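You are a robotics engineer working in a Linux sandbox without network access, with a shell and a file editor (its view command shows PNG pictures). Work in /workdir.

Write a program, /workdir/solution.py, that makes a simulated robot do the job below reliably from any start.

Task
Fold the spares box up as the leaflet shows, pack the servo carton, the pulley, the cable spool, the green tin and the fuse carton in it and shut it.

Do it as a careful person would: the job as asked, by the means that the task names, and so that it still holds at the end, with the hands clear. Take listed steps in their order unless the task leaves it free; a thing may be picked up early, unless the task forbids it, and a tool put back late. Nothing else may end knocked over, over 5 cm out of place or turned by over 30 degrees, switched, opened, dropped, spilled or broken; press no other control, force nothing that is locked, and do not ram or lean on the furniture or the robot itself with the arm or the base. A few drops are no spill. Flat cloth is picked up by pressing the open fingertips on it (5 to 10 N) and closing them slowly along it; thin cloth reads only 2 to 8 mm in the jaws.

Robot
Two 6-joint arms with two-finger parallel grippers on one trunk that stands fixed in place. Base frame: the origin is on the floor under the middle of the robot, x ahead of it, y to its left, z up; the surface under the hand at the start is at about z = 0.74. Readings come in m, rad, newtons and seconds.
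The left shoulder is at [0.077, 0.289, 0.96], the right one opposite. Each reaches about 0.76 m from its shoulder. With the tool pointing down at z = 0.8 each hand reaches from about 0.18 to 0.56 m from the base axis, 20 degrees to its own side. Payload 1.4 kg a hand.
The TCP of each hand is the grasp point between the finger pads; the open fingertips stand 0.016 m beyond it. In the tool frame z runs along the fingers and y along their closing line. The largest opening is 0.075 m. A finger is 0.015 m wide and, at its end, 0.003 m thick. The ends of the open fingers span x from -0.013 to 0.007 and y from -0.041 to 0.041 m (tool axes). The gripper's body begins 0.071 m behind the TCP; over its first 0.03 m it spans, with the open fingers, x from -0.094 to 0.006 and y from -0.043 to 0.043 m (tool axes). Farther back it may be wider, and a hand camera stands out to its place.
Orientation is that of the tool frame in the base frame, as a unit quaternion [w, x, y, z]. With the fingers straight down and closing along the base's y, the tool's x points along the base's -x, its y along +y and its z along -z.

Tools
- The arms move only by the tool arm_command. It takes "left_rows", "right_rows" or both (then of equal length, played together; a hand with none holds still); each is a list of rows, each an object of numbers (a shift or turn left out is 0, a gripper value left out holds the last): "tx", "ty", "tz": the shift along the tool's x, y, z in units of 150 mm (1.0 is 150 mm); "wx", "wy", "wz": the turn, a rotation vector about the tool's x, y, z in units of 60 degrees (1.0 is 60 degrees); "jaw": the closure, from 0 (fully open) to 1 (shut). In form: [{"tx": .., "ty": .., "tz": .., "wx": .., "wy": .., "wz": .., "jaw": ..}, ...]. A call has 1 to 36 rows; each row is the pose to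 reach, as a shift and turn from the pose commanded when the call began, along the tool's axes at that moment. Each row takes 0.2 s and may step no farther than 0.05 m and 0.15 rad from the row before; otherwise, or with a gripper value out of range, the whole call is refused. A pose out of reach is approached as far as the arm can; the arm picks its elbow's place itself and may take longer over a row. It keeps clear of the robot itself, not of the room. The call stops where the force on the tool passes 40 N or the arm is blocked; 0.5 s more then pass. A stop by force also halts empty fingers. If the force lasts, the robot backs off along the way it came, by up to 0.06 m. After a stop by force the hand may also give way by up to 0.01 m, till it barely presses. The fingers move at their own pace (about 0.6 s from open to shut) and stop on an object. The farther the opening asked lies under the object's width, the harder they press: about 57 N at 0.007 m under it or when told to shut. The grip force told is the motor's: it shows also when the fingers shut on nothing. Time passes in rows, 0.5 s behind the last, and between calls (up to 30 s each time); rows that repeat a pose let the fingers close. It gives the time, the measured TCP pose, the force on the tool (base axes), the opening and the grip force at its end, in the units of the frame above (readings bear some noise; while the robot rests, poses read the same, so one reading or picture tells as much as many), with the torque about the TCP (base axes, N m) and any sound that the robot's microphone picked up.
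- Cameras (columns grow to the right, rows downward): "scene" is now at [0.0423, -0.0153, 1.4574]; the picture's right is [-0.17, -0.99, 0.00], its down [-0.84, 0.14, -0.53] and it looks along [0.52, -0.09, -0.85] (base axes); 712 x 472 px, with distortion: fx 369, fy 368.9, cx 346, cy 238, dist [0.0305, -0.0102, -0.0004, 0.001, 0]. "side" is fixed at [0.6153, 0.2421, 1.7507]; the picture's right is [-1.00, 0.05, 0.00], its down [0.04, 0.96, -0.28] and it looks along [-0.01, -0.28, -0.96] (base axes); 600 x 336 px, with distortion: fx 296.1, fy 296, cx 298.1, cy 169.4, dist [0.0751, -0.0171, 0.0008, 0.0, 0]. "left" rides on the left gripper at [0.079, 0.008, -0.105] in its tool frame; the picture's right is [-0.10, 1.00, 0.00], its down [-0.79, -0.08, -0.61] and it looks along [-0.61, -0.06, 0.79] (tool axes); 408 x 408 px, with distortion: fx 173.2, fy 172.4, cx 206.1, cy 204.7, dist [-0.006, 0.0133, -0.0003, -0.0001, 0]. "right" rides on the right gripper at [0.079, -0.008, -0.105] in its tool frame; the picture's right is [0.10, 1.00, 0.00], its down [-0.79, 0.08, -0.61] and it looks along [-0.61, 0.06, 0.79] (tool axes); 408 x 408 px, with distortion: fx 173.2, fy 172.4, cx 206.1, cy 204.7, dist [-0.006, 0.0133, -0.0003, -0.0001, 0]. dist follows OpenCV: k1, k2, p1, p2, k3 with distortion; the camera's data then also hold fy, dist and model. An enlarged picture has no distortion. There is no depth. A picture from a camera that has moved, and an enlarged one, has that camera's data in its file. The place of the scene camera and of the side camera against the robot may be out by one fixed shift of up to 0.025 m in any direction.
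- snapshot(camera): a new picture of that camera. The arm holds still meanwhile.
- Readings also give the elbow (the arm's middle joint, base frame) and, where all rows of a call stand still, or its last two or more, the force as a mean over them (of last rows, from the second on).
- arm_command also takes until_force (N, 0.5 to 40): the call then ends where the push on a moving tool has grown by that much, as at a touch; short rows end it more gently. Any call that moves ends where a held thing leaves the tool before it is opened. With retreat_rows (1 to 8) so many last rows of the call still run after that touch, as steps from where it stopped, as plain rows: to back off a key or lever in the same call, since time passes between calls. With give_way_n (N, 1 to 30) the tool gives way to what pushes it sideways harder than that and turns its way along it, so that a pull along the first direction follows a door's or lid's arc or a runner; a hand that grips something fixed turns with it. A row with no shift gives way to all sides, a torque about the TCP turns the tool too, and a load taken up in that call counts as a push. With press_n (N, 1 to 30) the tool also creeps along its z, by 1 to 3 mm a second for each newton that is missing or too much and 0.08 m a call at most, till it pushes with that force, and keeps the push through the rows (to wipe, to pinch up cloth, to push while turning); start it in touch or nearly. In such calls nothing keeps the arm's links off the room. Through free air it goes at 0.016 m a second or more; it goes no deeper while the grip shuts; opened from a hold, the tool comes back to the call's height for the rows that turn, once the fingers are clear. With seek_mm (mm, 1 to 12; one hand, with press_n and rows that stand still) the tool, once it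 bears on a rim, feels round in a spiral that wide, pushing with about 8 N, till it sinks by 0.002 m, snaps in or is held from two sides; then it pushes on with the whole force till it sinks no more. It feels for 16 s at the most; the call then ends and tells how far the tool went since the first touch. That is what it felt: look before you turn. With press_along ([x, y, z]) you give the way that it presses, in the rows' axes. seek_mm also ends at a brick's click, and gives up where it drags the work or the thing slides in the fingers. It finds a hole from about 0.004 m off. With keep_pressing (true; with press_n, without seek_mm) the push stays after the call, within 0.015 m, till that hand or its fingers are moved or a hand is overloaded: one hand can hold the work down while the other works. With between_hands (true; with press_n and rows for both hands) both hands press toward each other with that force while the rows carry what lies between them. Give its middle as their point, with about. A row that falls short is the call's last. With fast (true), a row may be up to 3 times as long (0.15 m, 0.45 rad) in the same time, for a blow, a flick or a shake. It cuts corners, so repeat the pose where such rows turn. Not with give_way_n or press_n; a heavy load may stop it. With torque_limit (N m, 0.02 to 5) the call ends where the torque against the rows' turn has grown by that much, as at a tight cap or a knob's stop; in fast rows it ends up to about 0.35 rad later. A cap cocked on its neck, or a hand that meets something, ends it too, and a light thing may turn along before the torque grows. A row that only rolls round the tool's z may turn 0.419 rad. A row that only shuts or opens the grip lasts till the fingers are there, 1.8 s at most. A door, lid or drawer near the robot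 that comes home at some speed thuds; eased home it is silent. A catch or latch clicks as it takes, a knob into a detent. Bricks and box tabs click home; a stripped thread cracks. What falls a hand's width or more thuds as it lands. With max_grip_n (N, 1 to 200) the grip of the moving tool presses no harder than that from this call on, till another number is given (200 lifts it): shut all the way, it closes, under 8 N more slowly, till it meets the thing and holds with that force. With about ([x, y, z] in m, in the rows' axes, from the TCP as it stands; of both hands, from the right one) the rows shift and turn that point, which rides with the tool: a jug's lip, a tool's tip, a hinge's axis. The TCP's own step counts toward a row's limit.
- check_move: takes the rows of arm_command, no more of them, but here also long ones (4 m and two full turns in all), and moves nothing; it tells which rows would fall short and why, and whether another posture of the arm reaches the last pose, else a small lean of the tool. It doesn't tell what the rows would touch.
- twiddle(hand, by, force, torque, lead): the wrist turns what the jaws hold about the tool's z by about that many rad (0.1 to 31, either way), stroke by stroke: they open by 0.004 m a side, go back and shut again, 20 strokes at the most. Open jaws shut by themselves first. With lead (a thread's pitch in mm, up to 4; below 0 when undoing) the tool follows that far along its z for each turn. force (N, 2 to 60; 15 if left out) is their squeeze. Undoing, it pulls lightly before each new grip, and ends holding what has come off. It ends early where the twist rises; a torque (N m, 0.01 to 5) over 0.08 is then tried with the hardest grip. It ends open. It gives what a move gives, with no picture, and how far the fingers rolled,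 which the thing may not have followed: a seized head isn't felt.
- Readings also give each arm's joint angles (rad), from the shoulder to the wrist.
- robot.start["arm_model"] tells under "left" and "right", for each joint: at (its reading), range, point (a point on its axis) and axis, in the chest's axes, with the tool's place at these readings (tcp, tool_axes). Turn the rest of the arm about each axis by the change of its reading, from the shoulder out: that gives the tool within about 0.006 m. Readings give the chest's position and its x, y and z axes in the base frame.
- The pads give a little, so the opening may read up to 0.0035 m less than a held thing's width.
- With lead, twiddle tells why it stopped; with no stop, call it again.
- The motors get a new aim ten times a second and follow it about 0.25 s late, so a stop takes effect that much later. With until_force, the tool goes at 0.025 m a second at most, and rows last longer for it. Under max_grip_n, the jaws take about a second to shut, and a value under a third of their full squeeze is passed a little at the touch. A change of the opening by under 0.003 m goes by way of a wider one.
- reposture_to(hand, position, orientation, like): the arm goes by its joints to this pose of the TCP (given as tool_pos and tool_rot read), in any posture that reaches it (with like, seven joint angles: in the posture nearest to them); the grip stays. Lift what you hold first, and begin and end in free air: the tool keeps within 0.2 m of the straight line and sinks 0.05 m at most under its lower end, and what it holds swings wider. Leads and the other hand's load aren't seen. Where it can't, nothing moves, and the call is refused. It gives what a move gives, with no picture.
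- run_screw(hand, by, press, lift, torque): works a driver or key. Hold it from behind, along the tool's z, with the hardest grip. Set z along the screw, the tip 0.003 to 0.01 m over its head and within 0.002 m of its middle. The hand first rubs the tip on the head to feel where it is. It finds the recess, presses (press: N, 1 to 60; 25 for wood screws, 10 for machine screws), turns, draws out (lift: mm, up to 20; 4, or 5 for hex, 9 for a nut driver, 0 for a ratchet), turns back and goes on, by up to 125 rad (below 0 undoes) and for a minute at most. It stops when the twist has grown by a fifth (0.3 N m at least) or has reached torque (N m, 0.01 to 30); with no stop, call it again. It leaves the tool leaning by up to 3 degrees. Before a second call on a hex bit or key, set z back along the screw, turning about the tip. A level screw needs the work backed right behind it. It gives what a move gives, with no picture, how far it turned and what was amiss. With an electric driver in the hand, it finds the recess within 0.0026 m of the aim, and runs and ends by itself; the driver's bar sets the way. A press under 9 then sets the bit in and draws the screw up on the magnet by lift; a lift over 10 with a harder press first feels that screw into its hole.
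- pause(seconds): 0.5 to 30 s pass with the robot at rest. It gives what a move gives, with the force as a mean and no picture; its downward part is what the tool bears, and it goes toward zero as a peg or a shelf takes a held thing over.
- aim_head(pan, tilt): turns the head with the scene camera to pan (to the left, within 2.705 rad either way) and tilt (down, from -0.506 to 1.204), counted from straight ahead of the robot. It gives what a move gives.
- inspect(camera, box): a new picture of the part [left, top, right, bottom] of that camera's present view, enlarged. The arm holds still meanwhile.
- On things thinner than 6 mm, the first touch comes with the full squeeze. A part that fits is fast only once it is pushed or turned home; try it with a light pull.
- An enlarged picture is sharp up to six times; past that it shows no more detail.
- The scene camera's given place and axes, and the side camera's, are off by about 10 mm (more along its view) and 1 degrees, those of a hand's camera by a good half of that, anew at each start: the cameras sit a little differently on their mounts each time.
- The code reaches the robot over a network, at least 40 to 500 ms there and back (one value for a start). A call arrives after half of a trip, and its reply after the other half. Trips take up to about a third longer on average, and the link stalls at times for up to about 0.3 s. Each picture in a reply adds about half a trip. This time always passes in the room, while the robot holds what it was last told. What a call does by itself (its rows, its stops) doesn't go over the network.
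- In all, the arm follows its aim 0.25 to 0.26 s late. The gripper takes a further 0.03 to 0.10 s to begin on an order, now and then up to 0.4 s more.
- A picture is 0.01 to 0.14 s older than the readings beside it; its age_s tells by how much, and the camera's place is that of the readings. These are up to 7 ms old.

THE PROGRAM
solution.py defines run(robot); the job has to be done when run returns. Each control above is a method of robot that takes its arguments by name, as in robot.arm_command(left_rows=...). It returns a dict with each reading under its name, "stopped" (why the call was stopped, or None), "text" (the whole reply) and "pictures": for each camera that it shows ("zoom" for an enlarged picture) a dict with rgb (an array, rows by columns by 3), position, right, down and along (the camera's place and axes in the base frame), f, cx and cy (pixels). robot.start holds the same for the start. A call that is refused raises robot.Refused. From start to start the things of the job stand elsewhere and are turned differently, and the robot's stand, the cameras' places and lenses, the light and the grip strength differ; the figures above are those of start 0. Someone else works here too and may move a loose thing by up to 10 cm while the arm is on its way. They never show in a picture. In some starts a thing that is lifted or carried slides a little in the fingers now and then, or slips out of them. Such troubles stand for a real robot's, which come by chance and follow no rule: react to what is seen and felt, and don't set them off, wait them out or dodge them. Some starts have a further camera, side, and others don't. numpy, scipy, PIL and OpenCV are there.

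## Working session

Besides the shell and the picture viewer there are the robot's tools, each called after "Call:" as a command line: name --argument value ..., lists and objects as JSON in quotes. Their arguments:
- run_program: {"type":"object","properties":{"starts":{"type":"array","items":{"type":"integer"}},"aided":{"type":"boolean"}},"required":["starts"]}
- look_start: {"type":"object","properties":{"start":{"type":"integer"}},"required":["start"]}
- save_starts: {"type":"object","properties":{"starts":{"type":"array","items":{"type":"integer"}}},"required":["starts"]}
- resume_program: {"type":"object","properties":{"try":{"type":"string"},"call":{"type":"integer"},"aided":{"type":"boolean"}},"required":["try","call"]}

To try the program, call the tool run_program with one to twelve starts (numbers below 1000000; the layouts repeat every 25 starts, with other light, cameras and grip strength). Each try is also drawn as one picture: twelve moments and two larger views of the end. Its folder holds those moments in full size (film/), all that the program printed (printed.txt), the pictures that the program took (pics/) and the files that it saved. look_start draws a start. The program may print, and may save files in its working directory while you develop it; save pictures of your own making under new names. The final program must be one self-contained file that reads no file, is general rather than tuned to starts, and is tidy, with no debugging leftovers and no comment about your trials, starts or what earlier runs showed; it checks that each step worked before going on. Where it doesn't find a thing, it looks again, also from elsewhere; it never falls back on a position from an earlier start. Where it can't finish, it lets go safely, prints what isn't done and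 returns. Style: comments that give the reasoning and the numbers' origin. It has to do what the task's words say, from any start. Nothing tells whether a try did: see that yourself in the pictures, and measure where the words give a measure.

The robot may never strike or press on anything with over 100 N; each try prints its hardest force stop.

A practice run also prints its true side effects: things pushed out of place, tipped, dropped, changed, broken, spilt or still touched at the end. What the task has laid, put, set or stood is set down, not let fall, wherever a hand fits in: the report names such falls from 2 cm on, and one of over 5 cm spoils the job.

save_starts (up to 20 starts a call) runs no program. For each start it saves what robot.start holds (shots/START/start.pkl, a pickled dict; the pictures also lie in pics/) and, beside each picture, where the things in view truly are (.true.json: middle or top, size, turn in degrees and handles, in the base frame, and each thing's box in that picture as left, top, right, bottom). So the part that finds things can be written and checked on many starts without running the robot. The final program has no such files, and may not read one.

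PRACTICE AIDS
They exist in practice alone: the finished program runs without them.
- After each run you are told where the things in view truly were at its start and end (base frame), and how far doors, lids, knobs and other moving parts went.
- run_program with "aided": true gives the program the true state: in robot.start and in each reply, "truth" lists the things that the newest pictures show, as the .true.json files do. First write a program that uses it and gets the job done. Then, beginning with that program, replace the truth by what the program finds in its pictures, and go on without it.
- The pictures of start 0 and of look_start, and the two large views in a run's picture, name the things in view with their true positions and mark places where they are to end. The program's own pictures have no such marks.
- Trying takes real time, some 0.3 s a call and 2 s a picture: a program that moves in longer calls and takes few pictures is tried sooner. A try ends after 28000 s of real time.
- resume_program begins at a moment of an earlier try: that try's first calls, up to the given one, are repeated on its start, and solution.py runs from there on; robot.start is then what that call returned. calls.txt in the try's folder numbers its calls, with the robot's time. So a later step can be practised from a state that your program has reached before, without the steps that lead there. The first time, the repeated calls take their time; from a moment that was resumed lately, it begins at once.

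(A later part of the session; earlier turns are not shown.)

```bash
cd /workdir/dev; cat p1_geom.py p3_rig.py d0.py e2.py e3.py e6.py e7.py mk.sh
```

```text
import copy
import functools
import itertools
import math
import re

import cv2
import numpy as np
from scipy.ndimage import distance_transform_edt, map_coordinates
from scipy.sparse import coo_matrix
from scipy.sparse.csgraph import dijkstra
from scipy.spatial import cKDTree
from scipy.spatial.distance import cdist

# ---------------------------------------------------------------- geometry
# Lengths are in mm throughout (the robot's metres are converted where they come in and go out),
# poses are 4x4 matrices, and angles are in degrees except for joint angles.

EX, EY, UP = np.eye(3)
TABLE_Z = 740.0


class Failed(Exception):
    """A step that could not be done or could not be confirmed."""


def unit(v):
    v = np.asarray(v, float)
    return v / np.linalg.norm(v)


def cross(a, b):
    a, b = np.asarray(a), np.asarray(b)
    return a[..., [1, 2, 0]] * b[..., [2, 0, 1]] - a[..., [2, 0, 1]] * b[..., [1, 2, 0]]


def cos(deg):
    return math.cos(math.radians(deg))


def sin(deg):
    return math.sin(math.radians(deg))


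def wrap(deg):
    return (deg + 180.0) % 360.0 - 180.0


def from_rotvec(w):
    return cv2.Rodrigues(np.asarray(w, float))[0]


def to_rotvec(R):
    w = np.array([R[2, 1] - R[1, 2], R[0, 2] - R[2, 0], R[1, 0] - R[0, 1]]) / 2
    s, c = np.linalg.norm(w), (np.trace(R) - 1) / 2
    if s > 1e-6:
        return w / s * math.atan2(s, c)
    return w if c > 0 else cv2.Rodrigues(np.ascontiguousarray(R))[0][:, 0]


def rot(axis, deg):
    return from_rotvec(unit(axis) * math.radians(deg))


def pose(p, R=None):
    T = np.eye(4)
    T[:3, 3] = p
    if R is not None:
        T[:3, :3] = R
    return T


def inverse(T):
    return pose(-T[:3, :3].T @ T[:3, 3], T[:3, :3].T)


def apply(T, p):
    return np.asarray(p, float) @ T[:3, :3].T + T[:3, 3]


def apply_each(poses, points):
    return points @ np.swapaxes(poses[..., :3, :3], -1, -2) + poses[..., None, :3, 3]


def about(point, R):
    """The turn R about a point."""
    point = np.asarray(point, float)
    return pose(point - R @ point, R)


def nudge(x):
    """The pose for a shift x[:3] and a rotation vector x[3:]."""
    return pose(x[:3], from_rotvec(x[3:6]))


def gap(A, B):
    """The inverse of nudge: what leads from A to B, in A's axes."""
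    D = inverse(A) @ B
    return np.r_[D[:3, 3], to_rotvec(D[:3, :3])]


def jacobian(f, x, steps):
    y = f(x)
    return y, np.column_stack([(f(x + d) - y) / d.sum() for d in np.diag(steps)])


def blend(A, B, s):
    return A @ nudge(s * gap(A, B))


def axes(z, x):
    """The rotation whose z lies along z and whose x is as near to x as it can be."""
    z = unit(z)
    x = unit(np.asarray(x, float) - np.dot(x, z) * z)
    return np.column_stack([x, cross(z, x), z])


def on_table(x, y, yaw):
    """The pose, or an array of poses, of a thing that stands on the table."""
    T = np.zeros(np.shape(x) + (4, 4)) + pose(TABLE_Z * UP)
    T[..., 0, 0] = T[..., 1, 1] = np.cos(np.radians(yaw))
    T[..., 1, 0], T[..., 0, 1] = np.sin(np.radians(yaw)), -np.sin(np.radians(yaw))
    T[..., 0, 3], T[..., 1, 3] = x, y
    return T


def yaw_of(T):
    return math.degrees(math.atan2(T[1, 0], T[0, 0]))


# ---------------------------------------------------------------- the arms
# Link lengths and joint ranges are those of robot.start["arm_model"], brought to the posture with
# the upper arm upright and the forearm and tool level. "Tool pose" below always means the frame
# of the TCP moved out to the middle of the fingers' flat ends, since the tips do all the work.

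SIDE = {'left': 1.0, 'right': -1.0}
TIP = np.array([2.0, 0.0, 16.0])
UPPER, FORE, FORE_SKEW = 264.0, math.hypot(245, 60), math.atan2(60, 245)
WRIST = 74.0
REACH = np.array([44.0, 0.0, 166.2]) + TIP
LOW = np.array([-2.583, -1.536, 0.035, -1.536, 0.035, -2.059])
HIGH = np.array([3.019, 2.059, 3.054, 1.536, 3.107, 2.059])


def shoulder(hand):
    return np.array([60.0, 300.0 * SIDE[hand], 960.0])


def chain(hand, q):
    """The tool pose for six joint angles, with a point on each joint's axis and that axis.

    Like the two functions after it, this takes one posture or a whole array of them.
    """
    s = SIDE[hand]
    q1, q2, q3, q4, q5, q6 = np.moveaxis(q, -1, 0)[..., None]
    out = np.cos(q1) * EX - s * np.sin(q1) * EY
    side = cross(UP, out)
    fore, pitch = q2 + q3 - FORE_SKEW, q2 + q3 + q4 - math.pi / 2
    ahead = np.cos(pitch) * out - np.sin(pitch) * UP
    under = cross(side, ahead)
    p0 = shoulder(hand) + 0 * out
    p1 = p0 + 20.0 * out
    p2 = p1 + UPPER * (np.sin(q2) * out + np.cos(q2) * UP)
    p3 = p2 + FORE * (np.sin(fore) * out + np.cos(fore) * UP)
    p4 = p3 + WRIST * ahead
    z = np.sin(q5) * ahead - s * np.cos(q5) * side
    x = np.cos(q6) * under - s * np.sin(q6) * cross(z, under)
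    T = np.zeros(out.shape[:-1] + (4, 4))
    T[..., :3, :] = np.stack([x, cross(z, x), z, p4 + REACH[0] * x + REACH[2] * z], -1)
    T[..., 3, 3] = 1
    return T, np.stack([p0, p1, p2, p3, p4, p4], -2), np.stack([0 * out - s * UP, side, side, side, -s * under, -s * z], -2)


def joints_for(hand, T):
    """The elbow-up joint angles for a tool pose, ranges unchecked; too far off, the elbow is straight."""
    s = SIDE[hand]
    x, z = T[..., :3, 0], T[..., :3, 2]
    c = T[..., :3, 3] - REACH[0] * x - REACH[2] * z - shoulder(hand)
    bearing = np.arctan2(c[..., 1], c[..., 0])
    out = np.cos(bearing)[..., None] * EX + np.sin(bearing)[..., None] * EY
    yaw = np.arcsin(np.clip((z * cross(UP, out)).sum(-1), -1, 1))
    pitch = np.arctan2(-z[..., 2], (z * out).sum(-1))
    r = np.hypot(c[..., 0], c[..., 1]) - 20.0 - WRIST * np.cos(pitch)
    h = c[..., 2] + WRIST * np.sin(pitch)
    bend = np.arccos(np.clip((r * r + h * h - UPPER ** 2 - FORE ** 2) / (2 * UPPER * FORE), -1, 1))
    q2 = np.arctan2(r, h) - np.arctan2(FORE * np.sin(bend), UPPER + FORE * np.cos(bend))
    q3 = bend + FORE_SKEW
    under = -np.sin(pitch)[..., None] * out - np.cos(pitch)[..., None] * UP
    roll = np.arctan2((cross(under, x) * z).sum(-1), (under * x).sum(-1))
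    return np.stack([-s * bearing, q2, q3, pitch - q2 - q3 + math.pi / 2, math.pi / 2 + s * yaw, -s * roll], -1)


def slack(q):
    """How far (rad) the nearest joint is from its end. The last 155 mm of the arm's stretch count as 1 rad."""
    stretch = (UPPER + FORE) * (1 - np.cos(np.maximum(q[..., 2] - FORE_SKEW, 0) / 2))
    return np.minimum(np.minimum(q - LOW, HIGH - q).min(-1), (stretch - 5) / 150)


class ArmModel:
    """What lies between an arm's joint readings and its true tool pose.

    x holds six joint offsets (rad), the shift and tilt of the arm's foot, and the shift and turn
    of the hand camera on its mount. SPREAD is how far each may be off, after the task's sheet.
    """
    SPREAD = np.r_[0.025, 0.025, 0.025, 0.05, 0.05, 0.06, [2.0] * 3, 0.01, 0.01, 1e-4, [8.0] * 3, [0.012] * 3]
    # Rough masses (kg) of upper arm, forearm, wrist and gripper, and the give of each joint
    # (rad per N m), as fitted to hand-camera views.
    MASS = np.array([1.3, 1.0, 0.45, 0.4, 0.65])
    GIVE = np.radians([0.0, 0.06, 0.15, 0.2, 0.2, 0.0])

    def __init__(self, hand, mount):
        self.hand, self.mount, self.x = hand, mount, np.zeros(18)

    def sag(self, q):
        T, p, a = chain(self.hand, q)
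        middles = np.array([(p[1] + p[2]) / 2, (p[2] + p[3]) / 2, (p[3] + p[4]) / 2,
                            apply(T, [-46, 0, -166]), apply(T, [-42, 0, -101])])
        torque = np.zeros(6)
        for i in range(1, 5):
            lever = self.MASS[i - 1:] @ (middles[i - 1:] - p[i])
            torque[i] = cross(lever, -0.00981 * UP) @ a[i]
        return self.GIVE * torque

    def foot(self, x):
        return pose(shoulder(self.hand)) @ nudge(x[6:12]) @ pose(-shoulder(self.hand))

    def tool(self, q, x=None):
        x = self.x if x is None else x
        return self.foot(x) @ chain(self.hand, q + x[:6] + self.sag(q))[0]

    def lens(self, x=None):
        """The hand camera's pose in the tool's frame."""
        return self.mount @ nudge((self.x if x is None else x)[12:])

    def joints_for(self, T):
        return joints_for(self.hand, inverse(self.foot(self.x)) @ T)

    def readings_for(self, T):
        q = self.joints_for(T)
        return q - self.x[:6] - self.sag(q)

    def slack(self, q):
        """The slack of both the true joints and their readings, since each has to stay in range."""
        return np.minimum(slack(q), slack(q - self.x[:6]))

# ---------------------------------------------------------------- moving

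def from_quaternion(w, x, y, z):
    v = np.array([x, y, z]) * math.copysign(1.0, w)
    s = np.linalg.norm(v)
    return from_rotvec(v / max(s, 1e-9) * 2 * math.atan2(s, abs(w)))


def to_quaternion(R):
    w = to_rotvec(R)
    angle = np.linalg.norm(w)
    return [math.cos(angle / 2), *map(float, w / max(angle, 1e-9) * math.sin(angle / 2))]


def fractions(legs, mm, deg):
    """Equal parts that cut every leg (a pair of poses) into steps no longer than these."""
    steps = [gap(a, b) for a, b in legs]
    n = max(1, *(math.ceil(max(np.linalg.norm(d[:3]) / mm, math.degrees(np.linalg.norm(d[3:])) / deg) - 1e-3) for d in steps))
    return np.arange(1, n + 1) / n


class Key:
    """A state of a hand: its true tool pose, its opening, and the force (N) and torque (N mm, about
    the tool's origin) that it is to put on the work, in base axes."""

    def __init__(self, T, jaw=None, force=(0, 0, 0), torque=(0, 0, 0), at=None):
        self.T, self.jaw = T, jaw
        self.load = np.r_[force, np.add(torque, 0 if at is None else cross(at - T[:3, 3], force))].astype(float)

    def with_jaw(self, jaw):
        return Key(self.T, jaw, self.load[:3], self.load[3:])

    def within(self, frame):
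        """This key, given in a frame, in the base frame."""
        return Key(frame @ self.T, self.jaw, frame[:3, :3] @ self.load[:3], frame[:3, :3] @ self.load[3:])

    def raised(self, mm):
        """The same pose higher up, and without its load."""
        return Key(pose(UP * mm) @ self.T, self.jaw)

    def towards(self, other, s):
        load = self.load + s * (other.load - self.load)
        return Key(blend(self.T, other.T, s), self.jaw + s * (other.jaw - self.jaw), load[:3], load[3:])


class Arm:
    """One arm's state. 'key' is what was last asked of it and 'sent' the pose that the controller
    holds for that. The joints are springs, so a load is asked for by sending each joint that much
    further; 'trim' is a further joint offset that makes up for friction."""

    STIFFNESS = np.array([80.0, 80.0, 80.0, 10.0, 10.0, 10.0]) * 1000

    def __init__(self, hand, start):
        self.hand = hand
        self.read(start)
        self.model = ArmModel(hand, inverse(self.told) @ Picture(start['pictures'][hand]).told)
        self.sent, self.trim, self.key = self.told, np.zeros(6), Key(self.at, self.width)
        self.adrift = False

    def read(self, reply):
        h = self.hand
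        self.told = pose(np.array(reply[h + '_tool_pos']) * 1000, from_quaternion(*reply[h + '_tool_rot'])) @ pose(TIP)
        # The pose is given with more digits than the joint angles are.
        self.q = joints_for(h, self.told)
        self.force = np.array(reply.get(h + '_mean force', reply[h + '_ft_force']))
        self.torque = np.array(reply[h + '_wrist_torque']) * 1000
        self.width = reply[h + '_grip_width'] * 1000

    @property
    def at(self):
        return self.model.tool(self.q)

    @property
    def camera(self):
        return self.at @ self.model.lens()

    @property
    def lag(self):
        return float(np.linalg.norm((self.key.T - self.at)[:3, 3]))

    @classmethod
    def spring(cls, hand, q, force, torque):
        """How much further the joints have to be sent to bear a load."""
        T, p, a = chain(hand, q)
        return (a * (cross(T[..., None, :3, 3] - p, force[..., None, :]) + torque[..., None, :])).sum(-1) / cls.STIFFNESS

    def order(self, key):
        """The pose to send for a key."""
        q = self.model.readings_for(key.T)
        q = q + self.trim + self.spring(self.hand, q, key.load[:3], key.load[3:])
        if min(slack(q), slack(self.model.joints_for(key.T))) < -0.03:
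            raise Failed(f'the {self.hand} arm cannot reach {np.round(key.T[:3, 3])}')
        return chain(self.hand, q)[0]


class Rig:
    """The robot, moved in true (calibrated) coordinates."""

    def __init__(self, robot):
        self.robot = robot
        self.arms = {hand: Arm(hand, robot.start) for hand in SIDE}
        self.reply, self.clicks = robot.start, 0

    def __getitem__(self, hand):
        return self.arms[hand]

    def take(self, reply):
        self.reply = reply
        self.clicks += sum(line.count('click') for line in reply['text'].splitlines() if line.startswith('heard'))
        for arm in self.arms.values():
            arm.read(reply)
        return reply['stopped']

    def pause(self, seconds=0.5):
        self.take(self.robot.pause(seconds=seconds))

    def picture(self, camera):
        return Picture(self.robot.snapshot(camera=camera)['pictures'][camera])

    def zoom(self, camera, box):
        return Picture(self.robot.inspect(camera=camera, box=[int(v) for v in box])['pictures']['zoom'])

    def play(self, paths, step=20.0, turn=7.0, hold=0, **options):
        """Runs the hands through their lists of keys or poses (hand -> list, equally long) together.

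        Each leg is cut into rows of at most step mm and turn degrees, and within the controller's
        own limit for a row (50 mm, 0.15 rad). Returns why it stopped, or None.
        """
        rows = {h: [(self[h].sent, self[h].key)] for h in paths}
        for keys in zip(*paths.values()):
            keys = [k if isinstance(k, Key) else Key(k) for k in keys]
            legs = {h: (rows[h][-1][1], k.with_jaw(rows[h][-1][1].jaw if k.jaw is None else k.jaw)) for h, k in zip(paths, keys)}
            for s in fractions([(a.T, b.T) for a, b in legs.values()], step, turn):
                goals = {h: a.towards(b, s) for h, (a, b) in legs.items()}
                ends = {h: (rows[h][-1][0], self[h].order(key)) for h, key in goals.items()}
                for part in fractions(ends.values(), 46.0, 8.4):
                    for h, (a, b) in ends.items():
                        rows[h].append((blend(a, b, part), goals[h]))
        return self.send({h: r[1:] + r[-1:] * hold for h, r in rows.items()}, **options)

    def send(self, rows, **options):
        for i in range(0, len(next(iter(rows.values()))), 36):
            part, args = {h: r[i:i + 36] for h, r in rows.items()}, {}
            for h, r in part.items():
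                tcp = pose(-TIP)
                steps = [np.r_[gap(self[h].sent @ tcp, T @ tcp) / np.repeat([150.0, math.pi / 3], 3), np.clip(1 - key.jaw / 75, 0, 1)]
                         for T, key in r]
                args[h + '_rows'] = [dict(zip(('tx', 'ty', 'tz', 'wx', 'wy', 'wz', 'jaw'), map(float, s))) for s in steps]
            stopped = self.take(self.robot.arm_command(**args, **options))
            if stopped:
                # After a stop the controller holds both hands about where they are.
                for arm in self.arms.values():
                    arm.sent, arm.trim, arm.key = arm.told, np.zeros(6), Key(arm.at, arm.key.jaw)
                    arm.adrift = True
                return stopped
            # A row that falls short ends the call, and the controller then holds a pose somewhere near it.
            short = re.search(r'out of reach[^:]*: row (\d+)', self.reply['text'])
            for h, r in part.items():
                self[h].sent, self[h].key = r[int(short[1]) - 1 if short else -1]
                self[h].adrift |= bool(short)
            if short:
                return 'out of reach'
        return None

    def move(self, hand, *keys, **options):
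        return self.play({hand: keys}, **options)

    def settle(self, hand, within=1.5):
        """Makes up for the joints' friction, which leaves a free hand up to 10 mm short of its key."""
        arm = self[hand]
        for _ in range(3):
            if arm.lag < within:
                break
            arm.trim += np.clip(arm.model.readings_for(arm.key.T) - arm.q, -0.04, 0.04)
            self.move(hand, arm.key, hold=1)

    def grip(self, hand, jaw, rows=3, **options):
        return self.send({hand: [(self[hand].sent, self[hand].key.with_jaw(jaw))] * rows}, **options)

    def jump(self, hand, T):
        """Goes by the joints to a pose in free air; the controller's pose is known exactly after it."""
        arm = self[hand]
        arm.trim, key = np.zeros(6), Key(T, arm.key.jaw)
        sent = arm.order(key)
        try:
            stopped = self.take(self.robot.reposture_to(hand=hand, position=[float(v) / 1000 for v in apply(sent, -TIP)],
                                                        orientation=to_quaternion(sent[:3, :3])))
        except self.robot.Refused:
            return 'refused'
        arm.sent, arm.key = (arm.told, Key(arm.at, key.jaw)) if stopped else (sent, key)
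        arm.adrift = bool(stopped)
        return stopped

# ---- debugging helpers (not part of the final program)
import pickle,os,glob
np.set_printoptions(precision=1,suppress=True,linewidth=220)
def log(*a):
    with open('log.txt','a') as f: print(*a,file=f)
def truth_of(r): return {t['name'].replace('spares box ',''):t for t in r.get('truth',[])}
def true_box(r):
    b=truth_of(r)['spares box']
    return on_table(b['centre'][0]*1000,b['centre'][1]*1000,b['yaw'])
def angles_of(r):
    T=truth_of(r)
    s=' '.join(f"{''.join(w[0] for w in n.split())}={t['now']:.0f}" for n,t in T.items() if 'now' in t and abs(t['now'])>.5)
    if 'spares box' in T:
        b=T['spares box'];s+=f" box{np.array(b['centre'])*1000} y{b['yaw']:.0f} t{b['tilt']}"
    return s
CALLS=[0]
class Counted:
    def __init__(s,robot): s.r=robot;s.start=robot.start;s.Refused=robot.Refused
    def __getattr__(s,n):
        def f(**k):
            CALLS[0]+=1;r=getattr(s.r,n)(**k)
            for l in r['text'].split('\n'):
                if any(w in l for w in('sound','click','heard','thud','short','reach')): log('   !!',CALLS[0],l[:200])
            return r
        return f
def say(tag,g,B,*hs):
    I=inverse(B)
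    log(f"[{CALLS[0]}] {tag} t={g.reply.get('time_s')}",*[f"{h[0]} at{apply(I,g[h].at[:3,3])} aim{apply(I,g[h].key.T[:3,3])} F{B[:3,:3].T@g[h].force} w{g[h].width:.1f}" for h in hs],angles_of(g.reply),(g.reply['stopped'] or '')[:60])
def P(B,tip,z,x): return B@pose(tip,axes(z,x))
CAMS={}
def look(g,cam,p,size):
    if cam not in CAMS: CAMS[cam]=g.picture(cam)
    c=CAMS[cam];X=apply(inverse(c.told),p);u,v=c.pixels(X);k=size/2/X[2]*c.f[0];W,H=c.size;a=k*W/H
    r=g.robot.inspect(camera=cam,box=[int(max(0,u-a)),int(max(0,v-k)),int(min(W,u+a)),int(min(H,v+k))])
    if 'truth' in r: g.reply=dict(g.reply,truth=r['truth'])
def save(name,g,**more):
    pickle.dump(({h:(dict(a.__dict__,model=None,key=(a.key.T,a.key.jaw,a.key.load)),a.model.mount,a.model.x) for h,a in g.arms.items()},CALLS[0],more),open(f'{name}.pkl','wb'));log('saved',name,'after call',CALLS[0])
def load(robot,run,name):
    g=Rig.__new__(Rig);g.robot=Counted(robot);g.reply=robot.start
    A,CALLS[0],more=pickle.load(open(f'/workdir/runs/{run}/{name}.pkl','rb'))
    g.arms={}
    for h,(d,m,x) in A.items():
        a=g.arms[h]=Arm.__new__(Arm);a.__dict__.update(d);a.model=ArmModel(h,m);a.model.x=x;a.adrift=d.get('adrift',False)
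        k=d.get('key');a.key=Key(k[0],k[1],k[2][:3],k[2][3:]) if k else Key(a.at,d['jaw'])
    return g,more
def tilted(lean,deg): return -UP*cos(deg)-np.array([*lean,0])*sin(deg)
def jsay(tag,g,B,h):
    a=g[h];I=inverse(B)
    log(f"[{CALLS[0]}] {tag} t={g.reply.get('time_s')} at{apply(I,a.at[:3,3])} aim{apply(I,a.key.T[:3,3])} F{B[:3,:3].T@a.force} lag(mrad){1000*(joints_for(h,a.sent)-a.q)}",(g.reply['stopped'] or '')[:40])

DEBUG={}

def watch(j,h):
    look(j.rig,'scene',apply(j.box,[0,20,60]),260)
    t=truth_of(j.rig.reply)
    if 'lid' not in t or 'back wall' not in t: peek(j.rig,h)
_ps=plan_step
VAR=[]
def plan_step(name,angles):
    if name=='floor' or not VAR: pass
    return _ps(name,angles)
_do=Job.do
def do(self,choice):
    if self.move in TUCKS and not VAR:
        f='/workdir/dev/counter.txt'
        try:
            n=len(open(f).read());open(f,'a').write('x')
        except Exception: n=int(abs(self.box[0,3]))
        VAR.append(n%3)
        w,fl=[((86,165),(92,170)),((74,150),(80,150)),((64,128),(70,132))][n%3]
        TUCK.update({'left wing':w,'right wing':w,'flap':fl});log('== VARIANT',n%3)
    return _do(self,choice)
Job.do=do
@guarded
def run(robot):
    j=Job(Rig(Counted(robot)))
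    j.look_round();keep('cal',j)
    try: j.work()
    except Failed as f:
        if j.move not in (*THINGS,'things','tray'): raise
        log('FAILED packing given up')
        j.done|={*THINGS,'things','tray'};j.clear();j.relocate();j.work()
    log('DONE')
def peek(g,h):
    r=g.robot.inspect(camera=h,box=[90,90,330,310])
    if 'truth' in r: g.reply=dict(g.reply,truth=r['truth'])
LAST={}
def changes(r):
    T=truth_of(r);o=[]
    for n,t in T.items():
        if 'now' in t and abs(t['now']-LAST.get(n,0))>=2: LAST[n]=t['now'];o.append(f"{''.join(w[0] for w in n.split())}={t['now']:.0f}")
    if 'spares box' in T:
        b=T['spares box'];v=np.r_[np.array(b['centre'])*1000,b['yaw'],b['tilt']]
        if np.abs(v-LAST.get('box',0)).max()>=2: LAST['box']=v;o.append('box '+ints(v))
    return ' '.join(o)
def ints(v): return '('+' '.join(f'{x:.0f}' for x in v)+')'
def T(j,h,tag):
    g=j.rig;a=g[h];I=inverse(j.box)
    log(CALLS[0],tag,'at'+ints(apply(I,a.at[:3,3])),'lag'+ints(I[:3,:3]@(a.key.T-a.at)[:3,3]),'w%.1f'%a.width,'F'+ints(I[:3,:3]@a.force),changes(g.reply),(g.reply['stopped'] or '')[:70])
def keep(name,j,**m):
    d={k:v for k,v in j.__dict__.items() if k not in('rig','room','more')}
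    room={k:v for k,v in j.room.__dict__.items() if k not in('field','blocks','reserved')}
    save(name,j.rig,job=d,room=room,clicks=j.rig.clicks,**m)
def load_room(d):
    r=Room.__new__(Room);r.__dict__.update(d);r.height=np.where(r.height==30,-1,r.height)
    r.blocks=[loaded_tray(r.tray)] if r.tray is not None else []
    r.reserved=d.get('reserved',[]);r.raise_field();return r
def job(robot,run,start,name):
    g,m=load(robot,f'{run:03d}_start{start}',name);j=Job(g);j.__dict__.update(m['job']);j.room=load_room(m['room']);g.clicks=m['clicks'];j.more=m;return j,g
def resync(j):
    """after a replay: take the arms as they are"""
    g=j.rig;g.take(g.robot.start)
    for h,a in g.arms.items():
        a.sent=a.told;a.key=Key(a.at,a.width);a.trim=np.zeros(6);g.jump(h,pose(UP*max(0,830-a.at[2,3]))@a.at)
    j.park();j.relocate();log('resync',{k:round(v) for k,v in j.angles.items()})
def guarded(f):
    def run(robot):
        try: f(robot)
        except Exception as e:
            import traceback;log('CRASH',''.join(l for l in traceback.format_exc().splitlines(True) if '~' not in l and '^' not in l)[-700:])
    return run
def where(j,name):
    t=truth_of(j.rig.reply)
    if name not in t or 'spares box' not in t: return '?'
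    p=apply(inverse(true_box(j.rig.reply)),np.array(t[name]['centre'])*1000);return name+ints([*p,wrap(t[name]['yaw']-t['spares box']['yaw']),t[name].get('tilt',0)])
EX_={}
def tab(j,h,tag):
    t=truth_of(j.rig.reply)
    for k in('front wall','wall top','inner wall','left front ear','right front ear','left side','right side'):
        if k in t: EX_[k]=t[k]['now']
    f,w,i=[EX_.get(k,0) for k in('front wall','wall top','inner wall')]
    p=apply(panel_poses(dict(front=f,top=w,inner=i))['inner'],[60,-175,1.5]);a=j.rig[h];I=inverse(j.box)
    log(CALLS[0],tag,f'{f:.1f},{w:.1f},{i:.1f} tab {p[1]:.1f} {p[2]:.1f} w{a.width:.1f}',ints(apply(I,a.at[:3,3])[1:]),'F'+ints((I[:3,:3]@a.force)[1:]),'g%.0f'%j.rig.reply[h+'_grip_force'],
        's',*[round(EX_.get(k,0)) for k in('left side','right side')],'c',j.rig.clicks,(j.rig.reply['stopped'] or '')[30:70])
def rolled(j,choice,hold=12):
    self=j
    rig, hand, arm, shape = self.rig, choice.hand, self.rig[choice.hand], choice.way.shape
    self.begin(choice)
    keys = [key.within(self.box) for key in front_keys(RAISE, *shape)]
    rig.move(hand, keys[0].raised(50), keys[0], step=12, hold=1, max_grip_n=200)
    rig.settle(hand)
    rig.move(hand, *keys[1:], step=6, hold=1)
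    rig.pause(SET / 2)
    start = front_keys(ROLL, *shape)[0].within(self.box)
    rig.move(hand, *[key.raised(0).with_jaw(30) for key in keys[-2:3:-1]], keys[4].raised(50).with_jaw(30), start.raised(30), hold=1)
    self.measure_front(hand);tab(j,hand,'lifted')
    keys = [key.within(self.box) for key in front_keys(ROLL, *shape)]
    rig.move(hand, keys[0].raised(30), keys[0], step=12, hold=1, max_grip_n=200)
    rig.settle(hand)
    for k, key in enumerate(keys[1:-2]):
        rig.move(hand, key, step=8, hold=1);tab(j,hand,f'key {k+1}')
    for _ in range(4):
        rig.move(hand, *keys[-3:-1], step=6, hold=1)
        short = arm.at[2, 3] - keys[-2].T[2, 3]
        tab(self, hand, 'down')
        if short<8: break
        rig.move(hand, keys[-1].raised(short), step=4, hold=2)
        tab(self, hand, 'closed')
        rig.move(hand, keys[-3].raised(short - 12), step=6)
    rig.pause(hold);tab(j,hand,'held')
def atter(j,choice):
    def at(z, width, jaw=None, fz=0, lean=0, y=0):
        return front_keys([(-78+width+y+1.5, z, 0, fz, lean, width)], *choice.way.shape)[0].with_jaw(width if jaw is None else jaw).within(j.box)
    return at
@guarded
def run(robot):
    j,g=job(robot,59,9,'top');j.done.add('top');resync(j)
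    c=j.next_move();h=c.hand
    rolled(j,c);at=atter(j,c)
    keep('down',j,choice=(h,c.way.shape,c.hold.keys[1].jaw))
    g.move(h,at(9,30),step=5,hold=1);tab(j,h,'low')
    for w,z in((26,10),(22,13),(18,16),(15,18)):
        g.move(h,at(z,w),step=3,hold=2);tab(j,h,f'to {w}')
    for f in(6,10,16):
        g.move(h,at(16,10,0),hold=7,max_grip_n=f);tab(j,h,f'grip {f}')
        g.move(h,at(8,10,0,-f),step=2,hold=2);tab(j,h,f' slide')
        if g.clicks: break
        g.move(h,at(8,13),hold=2,max_grip_n=200);tab(j,h,f' open')
        g.move(h,at(16,13),hold=2);tab(j,h,f' up')
    log('DONE')
#!/bin/sh
cd /workdir/dev; cat p1_geom.py p2_box.py p3_rig.py p4_room.py p5_plan.py p4_cal.py p6_fold.py p6_things.py p7_job.py p8_pack.py d0.py "$@" > ../solution.py; python3 -m py_compile ../solution.py
```

```bash
cd /workdir/dev; cat p2_box.py p8_pack.py
```

```text
# ---------------------------------------------------------------- the box
# Box frame: origin on the table under the middle of the floor panel, x to the right, y towards the
# lid. Outlines and creases were measured on the flat blank; the card is 3 mm thick.

CARD = 3.0
HALF_W, HALF_D = 111.5, 76.5


def both_halves(half):
    return half + [(-x, y) for x, y in reversed(half)]


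def panel_table():
    """name -> (parent, a point on the crease, direction away from the parent, outline)"""
    table = {
        'floor': (None, (0, HALF_D), (0, -1), both_halves([(HALF_W, -HALF_D), (HALF_W, HALF_D)])),
        'front': ('floor', (0, -HALF_D), (0, -1), both_halves([(112.7, -121.6), (112.7, -80), (HALF_W, -HALF_D)])),
        'top': ('front', (0, -121.6), (0, -1), both_halves([(108.5, -128.4), (108.5, -121.6)])),
        'inner': ('top', (0, -128.4), (0, -1),
                  both_halves([(44, -172), (45.5, -175), (76.5, -175), (78, -172), (105.8, -172), (108.5, -128.4)])),
        'back': ('floor', (0, HALF_D), (0, 1), both_halves([(HALF_W, HALF_D), (HALF_W, 121.7)])),
        'lid': ('back', (0, 121.7), (0, 1), both_halves([(107.7, 121.7), (107.7, 265)])),
        'flap': ('lid', (0, 265), (0, 1), both_halves([(101.5, 265), (90, 300.2)])),
    }
    right = {
        'side': ('floor', (HALF_W, 0), (1, 0), [(HALF_W, -73.3), (156.5, -73.3), (156.5, 73.3), (HALF_W, 73.3)]),
        'front ear': ('side', (0, -73.3), (0, -1),
                      [(114.5, -132.1), (144.3, -132.1), (154.6, -112.6), (154.6, -73.3), (114.5, -73.3)]),
        'back ear': ('side', (0, 73.3), (0, 1), [(114.7, 73.3), (154.5, 73.3), (154.5, 105.7), (144.3, 126), (114.7, 126)]),
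        'wing': ('lid', (107.3, 0), (1, 0), [(107.3, 127.8), (114, 129.4), (122, 134.9), (130, 144), (137, 155),
                                             (143.5, 168.3), (143.5, 243.3), (107.3, 257.3)]),
    }
    for word, s in (('right ', 1), ('left ', -1)):
        for name, (parent, point, away, outline) in right.items():
            table[word + name] = (word + parent if parent == 'side' else parent, (s * point[0], point[1]),
                                  (s * away[0], away[1]), [(s * x, y) for x, y in outline[::s]])
    return table


PANELS = panel_table()
SLOTS = [[(43.7, -72.2), (43.7, -67.9), (79.8, -67.9), (79.8, -72.2)],
         [(-79.8, -72.2), (-79.8, -67.9), (-43.7, -67.9), (-43.7, -72.2)]]


def mid_plane(points):
    points = np.asarray(points, float)
    return np.c_[points, np.full(len(points), CARD / 2)]


def tipped(deg):
    """The floor's pose when it is tipped up about the back wall's crease."""
    return about([0, HALF_D, CARD / 2], rot(EX, -deg))


def panel_poses(angles):
    """Where each panel lies in the box frame when the creases stand at these angles (0 is flat).

    The angle 'floor' tips the floor up while the back wall stays as it is.
    """
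    poses = {}
    for name, (parent, point, away, _) in PANELS.items():
        if parent is None:
            poses[name] = tipped(angles.get(name, 0.0))
        elif name == 'back':
            poses[name] = tipped(-angles.get(name, 0.0))
        else:
            poses[name] = poses[parent] @ about([*point, CARD / 2], rot([away[1], -away[0], 0], angles.get(name, 0.0)))
    return poses


def carried_by(name):
    """The panel and all that hang on it."""
    return [name] + [n for child, p in PANELS.items() if p[0] == name and child != 'back' for n in carried_by(child)]


def edge_samples():
    """Points 1 mm apart on every panel's rim, with the rim's direction and the panel's number."""
    points, along, owner = [], [], []
    for k, (name, panel) in enumerate(PANELS.items()):
        for outline in [panel[3]] + (SLOTS if name == 'floor' else []):
            corners = mid_plane(outline)
            for a, b in zip(corners, np.roll(corners, -1, axis=0)):
                n = max(1, round(np.linalg.norm(b - a)))
                points.append(a + ((np.arange(n) + 0.5) / n)[:, None] * (b - a))
                along.append(np.tile(unit(b - a), (n, 1)))
                owner += [k] * n
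    return np.concatenate(points), np.concatenate(along), np.array(owner)


RIM, RIM_ALONG, RIM_OWNER = edge_samples()


# ---------------------------------------------------------------- pictures

class Picture:
    """A camera picture with its lens; 'flat' pixels are those of the same lens without distortion."""

    def __init__(self, data):
        self.rgb = data['rgb']
        self.size = self.rgb.shape[1::-1]
        self.f = np.array([data['f'], data.get('fy', data['f'])], float)
        self.centre = np.array([data['cx'], data['cy']], float)
        self.K = np.array([[self.f[0], 0, self.centre[0]], [0, self.f[1], self.centre[1]], [0, 0, 1]])
        self.dist = np.array(data.get('dist', np.zeros(5)), float)
        u, _, v = np.linalg.svd(np.column_stack([data['right'], data['down'], data['along']]))
        self.told = pose(np.array(data['position']) * 1000, u @ v)
        self.found_rim = None

    def flat(self, X):
        """Flat pixels of points given in the camera's frame."""
        return X[..., :2] / np.maximum(X[..., 2:], 1.0) * self.f + self.centre

    def pixels(self, X):
        """True pixels of points given in the camera's frame."""
        p = X[..., :2] / np.maximum(X[..., 2:], 1.0)
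        x, y = p[..., 0], p[..., 1]
        r2 = np.minimum(x * x + y * y, 3.0)
        k1, k2, p1, p2 = self.dist[:4]
        g = 1 + k1 * r2 + k2 * r2 * r2
        p = np.stack([x * g + 2 * p1 * x * y + p2 * (r2 + 2 * x * x), y * g + p1 * (r2 + 2 * y * y) + 2 * p2 * x * y], -1)
        return p * self.f + self.centre

    def flatten(self, uv):
        return cv2.undistortPoints(np.array(uv, float).reshape(-1, 1, 2), self.K, self.dist, P=self.K)[:, 0]

    def tint(self):
        """Red against blue: about 0.3 on card, 0 on the grey tray and -0.3 on the blue table."""
        f = cv2.GaussianBlur(self.rgb.astype('f4'), (0, 0), 0.7)
        return (f[..., 0] - f[..., 2]) / (f[..., 0] + f[..., 2] + 15)

    def warmth(self):
        """+1 on card and -1 on the table, whatever the light; None if either isn't in view."""
        c = self.tint()
        warm, cold = c[c > 0.16], c[c < -0.05]
        if len(warm) < 200 or len(cold) < 30:
            return None
        hi, lo = np.median(warm), np.median(cold)
        return (c - (hi + lo) / 2) / ((hi - lo) / 2)

    def rim(self):
        """Flat pixels where card meets table, with normals that point to the table."""
        if self.found_rim is None:
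            self.found_rim = np.zeros((0, 2)), np.zeros((0, 2))
            c = self.warmth()
            if c is not None:
                found = []
                for dy, dx in ((0, 1), (1, 0)):
                    a, b = c[:c.shape[0] - dy, :c.shape[1] - dx], c[dy:, dx:]
                    v, u = np.nonzero(a * b < 0)
                    s = a[v, u] / (a[v, u] - b[v, u])
                    found.append(np.c_[u + s * dx, v + s * dy])
                p = np.concatenate(found)
                n = -np.c_[sample(cv2.Sobel(c, cv2.CV_32F, 1, 0), p), sample(cv2.Sobel(c, cv2.CV_32F, 0, 1), p)]
                n /= np.linalg.norm(n, axis=1, keepdims=True) + 1e-9
                # The robot's greys lie between the two colours and the servo carton's blue beyond them,
                # so their outlines drop out here.
                ok = (sample(c, p - 2.5 * n) > 0.55) & (np.abs(sample(c, p + 2.5 * n) + 1.1) < 0.55)
                if ok.any():
                    self.found_rim = self.flatten(p[ok]), n[ok]
        return self.found_rim


def sample(image, uv):
    return map_coordinates(image, [uv[..., 1], uv[..., 0]], order=1, mode='nearest')


def clip_near(X, near=15.0):
    """The part of a polygon that lies in front of the camera."""
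    out = []
    for a, b in zip(X, np.roll(X, -1, axis=0)):
        if a[2] >= near:
            out.append(a)
        if (a[2] >= near) != (b[2] >= near):
            out.append(a + (b - a) * (near - a[2]) / (b[2] - a[2]))
    return np.array(out)


def silhouette(picture, view, poses):
    """The box's shadow in flat pixels, at twice the size; view takes the box frame to the camera's."""
    mask = np.zeros((2 * picture.size[1], 2 * picture.size[0]), np.uint8)
    for name, panel in PANELS.items():
        for outline, value in [(panel[3], 1)] + ([(s, 0) for s in SLOTS] if name == 'floor' else []):
            X = clip_near(apply(view @ poses[name], mid_plane(outline)))
            if len(X) > 2:
                cv2.fillPoly(mask, [np.round(picture.flat(X) * 16).astype(np.int32)], value, shift=3)
    return mask


class Fit:
    """The result of fit_box: camera (in the box frame), angles, their covariance and the support."""

    def __init__(self, camera, angles, free, cov, count, share):
        self.camera, self.angles, self.cov, self.count, self.share = camera, angles, cov, count, share
        self.doubt = {name: math.degrees(math.sqrt(cov[6 + i, 6 + i])) for i, name in enumerate(free)}


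def fit_box(picture, camera, cov, angles=None, doubt=None, widest=8.0):
    """Lays the box model over the line where card meets table in a picture.

    camera is the guessed camera pose in the box frame and cov its covariance; angles are the
    guessed creases, of which those in doubt (name -> degrees) are fitted too. The search narrows
    from 'widest' pixels to half a pixel, with Cauchy weights against stray edges.
    """
    angles, doubt = dict(angles or {}), doubt or {}
    free, names = list(doubt), list(PANELS)
    n = 6 + len(free)
    prior = np.zeros((n, n))
    prior[:6, :6] = np.linalg.inv(cov)
    prior[6:, 6:] = np.diag([math.radians(doubt[k]) ** -2 for k in free])
    seen, seen_normal = picture.rim()
    guess, start = camera, [angles.get(k, 0.0) for k in free]
    information, count, share = prior, 0, 0.0
    scales = [s for s in (20, 14, 10, 7, 5, 3.5, 2.5, 1.7, 1.2, 0.8, 0.6, 0.5) if s <= widest]
    for scale in scales if len(seen) >= 20 else []:
        view, poses = inverse(camera), panel_poses(angles)
        frames = np.array([view @ poses[k] for k in names])[RIM_OWNER]
        X = np.einsum('nij,nj->ni', frames[:, :3, :3], RIM) + frames[:, :3, 3]
        along, face = np.einsum('nij,nj->ni', frames[:, :3, :3], RIM_ALONG), frames[:, :3, 2]
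        uv = picture.flat(X)
        normal = (picture.flat(X + along) - uv)[:, ::-1] * [1, -1]
        normal /= np.linalg.norm(normal, axis=1, keepdims=True) + 1e-9
        mask = silhouette(picture, view, poses)
        ahead, behind = (sample(mask, 2 * (uv + k * normal)) > 0 for k in (1.1, -1.1))
        normal[ahead] *= -1
        keep = np.nonzero((ahead != behind) & (X[:, 2] > 20) & (uv > -2).all(1) & (uv < np.add(picture.size, 2)).all(1))[0]
        if len(keep) < 20:
            break
        # A cut edge that faces the camera shows dark, and the colour changes in its middle;
        # elsewhere the rim is that of the card's near face.
        hidden_cut = (np.cross(along, face) * X).sum(1) > 0
        X = X - (hidden_cut * np.sign((face * X).sum(1)) * CARD / 2)[:, None] * face
        uv = picture.flat(X)
        turn_cost = 4.0 + 3.0 * scale
        distance, i = cKDTree(np.c_[uv[keep], normal[keep] * turn_cost]).query(np.c_[seen, seen_normal * turn_cost])
        ok = distance < 4 * scale + 3
        i = keep[i[ok]]
        error = ((uv[i] - seen[ok]) * normal[i]).sum(1)
        pull = normal[i] * picture.f / X[i, 2:]
        pull = np.c_[pull, -(pull * X[i, :2]).sum(1) / X[i, 2]]
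        J = np.zeros((len(i), n))
        J[:, :3], J[:, 3:6] = -pull, np.cross(pull, X[i])
        for j, name in enumerate(free):
            _, point, away, _ = PANELS[name]
            T = view @ poses[name]
            swing = np.cross(T[:3, :3] @ [away[1], -away[0], 0], X[i] - apply(T, [*point, CARD / 2]))
            J[:, 6 + j] = (swing * pull).sum(1) * np.isin(RIM_OWNER[i], [names.index(k) for k in carried_by(name)])
        off = np.r_[gap(guess, camera), np.radians([angles.get(k, 0.0) - a for k, a in zip(free, start)])]
        step = np.zeros(n)
        for _ in range(4):
            # Neighbouring pixels err alike, so about four of them count as one.
            weight = 1 / (scale ** 2 + (error + J @ step) ** 2) / 4
            information = J.T @ (weight[:, None] * J) + prior
            step = -np.linalg.solve(information, J.T @ (weight * error) + prior @ off)
        camera = camera @ nudge(step)
        for j, name in enumerate(free):
            angles[name] = angles.get(name, 0.0) + math.degrees(step[6 + j])
        count = int((np.abs(error + J @ step) < 1.0).sum())
        share = count / len(seen)
    return Fit(camera, angles, free, np.linalg.inv(information), count, share)


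def spread(mm, deg):
    return np.diag([mm ** 2] * 3 + [math.radians(deg) ** 2] * 3)


    # ------------------------------------------------------------ packing

    def spy(self, hand, names, near, reach):
        """Looks for things in the hand camera's free view; returns those that it finds."""
        camera, picture = self.rig[hand].camera, self.rig.zoom(hand, FREE_VIEW)
        found = {}
        for name in names:
            T, score = find_thing(picture, camera, name, near, reach)
            log('   spy', name, ints([*T[:2, 3], yaw_of(T)]), round(score, 2))
            if score > 0.55:
                # On the bare table it stands lower than the plane that it was matched on.
                top = TABLE_Z + THINGS[name].size[2]
                T[:2, 3] += (T - camera)[:2, 3] * (TRAY_FLOOR - self.floor_under(T)) / (camera[2, 3] - top)
                found[name] = T
        return found, picture

    def in_box(self, T):
        return bool((np.abs(apply(inverse(self.box), T[:3, 3])[:2]) < (HALF_W, HALF_D)).all())

    def floor_under(self, T):
        on_tray = self.tray is not None and loaded_tray(self.tray).distance(T[:3, 3]) < 0
        return TRAY_FLOOR if on_tray else CARD if self.in_box(T) else 0.0

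    def find_things(self):
        """Finds the tray and all that isn't packed yet: on the tray, where it was last, and then all around."""
        missing = [name for name in THINGS if name not in self.packed]
        tray = on_table(550, 100, 0) if self.tray is None else self.tray
        spots = [tray[:3, 3], *(self.things[name][:3, 3] for name in missing if name in self.things and not self.floor_under(self.things[name])),
                 *apply(tray, [[0, 90, 0], [0, -90, 0]]), self.box[:3, 3], (tray + self.box)[:3, 3] / 2,
                 *(tray[:3, 3] + 190 * direction for direction in COMPASS[::2]), *(self.box[:3, 3] + 190 * direction for direction in COMPASS[::2])]
        for k, spot in enumerate(spots):
            try:
                hand = self.view(apply(inverse(self.box), spot), 260 if k else 340)
            except Failed:
                continue
            if not k:
                self.measure_tray(hand, tray)
            found = self.spy(hand, missing, spot, 250)[0]
            self.things.update(found)
            missing = [name for name in missing if name not in found]
            if not missing:
                return
        raise Failed(f'the {missing[0]} cannot be found')

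    def measure_tray(self, hand, near):
        tray = find_tray(self.rig.picture(hand), self.rig[hand].camera, near)
        log('   tray', tray is not None and ints([*tray[:2, 3], yaw_of(tray)]))
        if tray is not None:
            self.tray = tray
            self.room = self.room.having([loaded_tray(tray)])
        return tray is not None

    def surroundings(self, but=None):
        """What the fingers have to miss near a thing: the other things, the tray's rim and the box's walls."""
        prisms = [THINGS[name].prism(self.box @ self.packed[name] if name in self.packed else T) for name, T in self.things.items() if name != but]
        for k, sign in itertools.product((0, 1), (1, -1)) if self.tray is not None and but else ():
            prisms.append(Prism(self.tray @ pose(sign * np.eye(3)[k] * (TRAY[k] / 2 - 3)), np.where(np.arange(2) == k, 6, TRAY), TRAY_RIM))
        return prisms + [wall.within(self.box) for wall in WALLS]

    def box_seen_from(self, T):
        return cKDTree(apply(inverse(T) @ self.box, box_points(self.angles).data))

    def picks(self, name, shift=None):
        """The best way for each hand and kind of grasp, as (hand, kind) -> (score, way); or after a shift of the tray."""
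        T = self.things[name]
        if shift is None:
            ways = Ways(grasps(name, self.floor_under(T), T, self.surroundings(name)), self.box_seen_from(T))
        else:
            ways, T = Ways(grasps(name), box_points({})), pose(shift * (self.floor_under(T) == TRAY_FLOOR)) @ T
        found = {}
        for hand, arm in self.rig.arms.items():
            for way, margin in zip(ways.ways, ways.margins(arm.model, self.room.having([]), T[None])[0]):
                if margin >= TIGHT and margin - way.cost > found.get((hand, way.kind), [-np.inf])[0]:
                    found[hand, way.kind] = margin - way.cost, way
        return found

    def packing(self, name, shift=None):
        """The Step for setting a thing down in the box, from a grasp that is nearly as easy as the best."""
        picks, kinds = self.picks(name, shift), {}
        enough = min(10, max((score for score, _ in picks.values()), default=0) - 3)
        for (hand, kind), (score, _) in picks.items():
            if score >= enough:
                kinds.setdefault(kind, []).append(hand)
        return Step(Ways(drops(name, kinds, self.packed), box_points(self.angles)), None, self.angles)

    def tray_grip(self, shift, walls):
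        turned = self.tray[:3, :3].T @ shift
        things = [THINGS[name].prism(inverse(self.tray) @ T) for name, T in self.things.items() if name not in self.packed]
        return choose(self.rig, self.room.having([]), self.tray, Ways(rim_grips(turned, things), walls))

    def get_ready(self):
        """Finds the things, slides the box to where they can all go in, and draws the tray nearer if some are out of reach."""
        self.find_things()
        self.home = self.home if self.drawn else self.tray
        for name, T in self.things.items():
            # What has fallen into the box is left there if the fingers cannot get at it.
            if name not in self.packed and self.in_box(T) and not self.picks(name):
                self.packed[name] = inverse(self.box) @ T
                self.done.add(name)
        loose = {name: T for name, T in self.things.items() if name not in self.packed}
        if not loose or (self.packed and all(self.packing(name).choose(self.rig, self.room, self.box) for name in loose)):
            return
        slides = Slides(self.rig, self.room, self.box, self.angles, slide_grips(self.angles, (0, -30, 30), (0,)))
        lid, tried, best = plan_step('lid', self.angles), [], None
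        for shift in [np.zeros(3)] if self.tray is None else pulls(self.rig, self.room, self.tray, loose):
            if any(np.linalg.norm(shift - before) < 55 for before in tried):
                continue
            # Even the raised lid has to keep off the tray and its track, and off that of the hand on its rim.
            reserved = [Prism(pose(shift * part) @ self.tray, TRAY, 200) for part in (0, 0.5, 1) if self.tray is not None]
            if shift.any():
                grip = self.tray_grip(shift, box_points({}))
                if grip is None:
                    continue
                reserved.append(Sweep([self.tray @ key.T for key in grip.way.keys], 30))
            room = self.room.having(reserved=self.room.reserved + reserved)
            path, scores = best_place(self.rig, room, slides, [self.packing(name, shift) for name in loose], [lid], 0.004)
            log('pull', ints(shift), ints(scores))
            tried.append(shift)
            if scores.min() > (best[0] + 2 if best else -np.inf):
                best = scores.min(), shift, path, room
            if len(tried) == 5 or (best and best[0] > 10):
                break
        if best is None:
            raise Failed('the things and the box cannot be brought within reach of one hand')
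        _, shift, path, room = best
        self.slide(path)
        self.room = room
        if shift.any():
            self.draw_tray(shift)
            self.find_things()

    def draw_tray(self, shift):
        rig, choice = self.rig, self.tray_grip(shift, self.box_seen_from(self.tray))
        if choice is None:
            raise Failed('no hand can get at the tray')
        hand, keys = choice.hand, [key.within(self.tray) for key in choice.way.keys]
        log('== draw', hand, round(choice.score), ints(shift))
        self.park(other(hand))
        self.go(hand, keys[0])
        rig.move(hand, keys[1].raised(22), hold=1)
        rig.settle(hand)
        rig.move(hand, keys[1].raised(0), keys[1], step=6, hold=1)
        rig.grip(hand, 0, 6, max_grip_n=200)
        T(self, hand, 'rim')
        if not 1 < rig[hand].width < 12:
            raise Failed("the fingers missed the tray's rim")
        start, self.drawn = rig[hand].at, True
        stopped = rig.move(hand, *[key.with_jaw(0) for key in keys[2:4]], step=12, hold=1)
        if not stopped:
            rig.settle(hand, 4)
        T(self, hand, 'drawn')
        moved = pose((rig[hand].at - start)[:3, 3] * [1, 1, 0])
        self.things.update({name: moved @ T_ for name, T_ in self.things.items() if self.floor_under(T_) == TRAY_FLOOR})
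        self.tray = moved @ self.tray
        self.room = self.room.having([loaded_tray(self.tray)])
        rig[hand].trim = np.zeros(6)
        rig.move(hand, Key(rig[hand].at))
        self.let_go(hand, 30, 45)
        if stopped:
            raise Failed('the tray would not slide')

    def put_back_tray(self):
        for _ in range(4):
            seen = self.drawn and self.measure_tray(self.view(apply(inverse(self.box), self.tray[:3, 3]), 340), self.tray)
            if not self.drawn or (seen and np.linalg.norm((self.home - self.tray)[:3, 3]) < 18):
                self.drawn, self.room = False, self.room.having(reserved=[])
                return
            self.draw_tray((self.home - self.tray)[:3, 3])
        raise Failed('the tray is not back in its place')

    def pick(self, name, hand, kind):
        """Comes over a thing, follows it if it has been moved, and lifts it. Returns the grasp's key in the base frame."""
        rig, arm = self.rig, self.rig[hand]
        self.park(other(hand))
        for _ in range(4):
            before = self.things[name]
            way = self.picks(name).get((hand, kind), [0, None])[1]
            if way is None:
                raise Failed(f'the {name} is out of reach')
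            self.go(hand, way.keys[0].within(before))
            seen = self.spy(hand, [name], before[:3, 3], 130)[0].get(name)
            if seen is None:
                raise Failed(f'the {name} is not where it was')
            turn = wrap(2 * (yaw_of(seen) - yaw_of(before))) / 2
            self.things[name] = on_table(*seen[:2, 3], yaw_of(before) + turn)
            if np.linalg.norm((seen - before)[:2, 3]) < 14 and abs(turn) < 10:
                break
        else:
            raise Failed(f'the {name} does not stay put')
        key = way.keys[1].within(self.things[name])
        rig.move(hand, key.raised(32), hold=1)
        rig.settle(hand)
        rig.move(hand, key, step=10, hold=1)
        if arm.lag > 12:
            raise Failed(f'the fingers met something beside the {name}')
        rig.settle(hand)
        T(self, hand, 'at ' + name)
        # The heaviest thing needs about 2 N; 25 N is ample and doesn't crush a carton.
        rig.grip(hand, 0, 6, max_grip_n=25)
        T(self, hand, 'gripped')
        if abs(arm.width + 1.5 - kind[1]) > 5:
            raise Failed(f'the fingers missed the {name}')
        return key

    def set_down(self, hand, key, width):
        """Lowers the held thing to a key and 3 mm on, so that it stands before the fingers open."""
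        rig, arm = self.rig, self.rig[hand]
        rig.move(hand, key.raised(46).with_jaw(0), hold=1)
        rig.settle(hand)
        rig.move(hand, key.raised(-3).with_jaw(0), step=8, hold=1)
        T(self, hand, 'down')
        if abs(arm.width + 1.5 - width) > 6 or arm.at[2, 3] > key.T[2, 3] + 11:
            return False
        rig.grip(hand, key.jaw, 3, max_grip_n=200)
        rig.move(hand, key, key.raised(OVER), step=12, hold=1)
        return True

    def pack(self, name, choice):
        rig, hand, arm, way, thing = self.rig, choice.hand, self.rig[choice.hand], choice.way, THINGS[name]
        key, width = self.pick(name, hand, way.kind), way.kind[1]
        load = apply(inverse(key.T) @ self.things[name], at_height(loop(thing.size[:2], thing.round, 8), self.floor_under(self.things[name])))
        try:
            rig.move(hand, key.raised(OVER if self.in_box(key.T) else LIFT).with_jaw(0), step=12, hold=1)
            T(self, hand, 'lifted')
            for _ in range(3):
                planned = self.box
                if arm.width < width - 8:
                    break
                self.go(hand, way.keys[0].within(planned).with_jaw(0), load)
                self.refresh(hand)
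                if np.linalg.norm(apply(self.box, RIM[::100]) - apply(planned, RIM[::100]), axis=1).max() > 25:
                    continue
                if self.set_down(hand, way.keys[1].within(self.box), width):
                    self.packed[name] = way.place
                    T(self, hand, 'packed ' + where(self, name))
                    return
                rig.move(hand, way.keys[0].within(self.box).with_jaw(0), step=12, hold=1)
            raise Failed(f'the {name} could not be set down in the box')
        except Failed:
            if arm.width < 15:
                self.things[name] = on_table(*arm.at[:2, 3], 0)
                raise Failed(f'the {name} slipped out of the fingers') from None
            self.go(hand, key.raised(OVER).with_jaw(0), load)
            self.set_down(hand, key, arm.width + 1.5)
            raise
```

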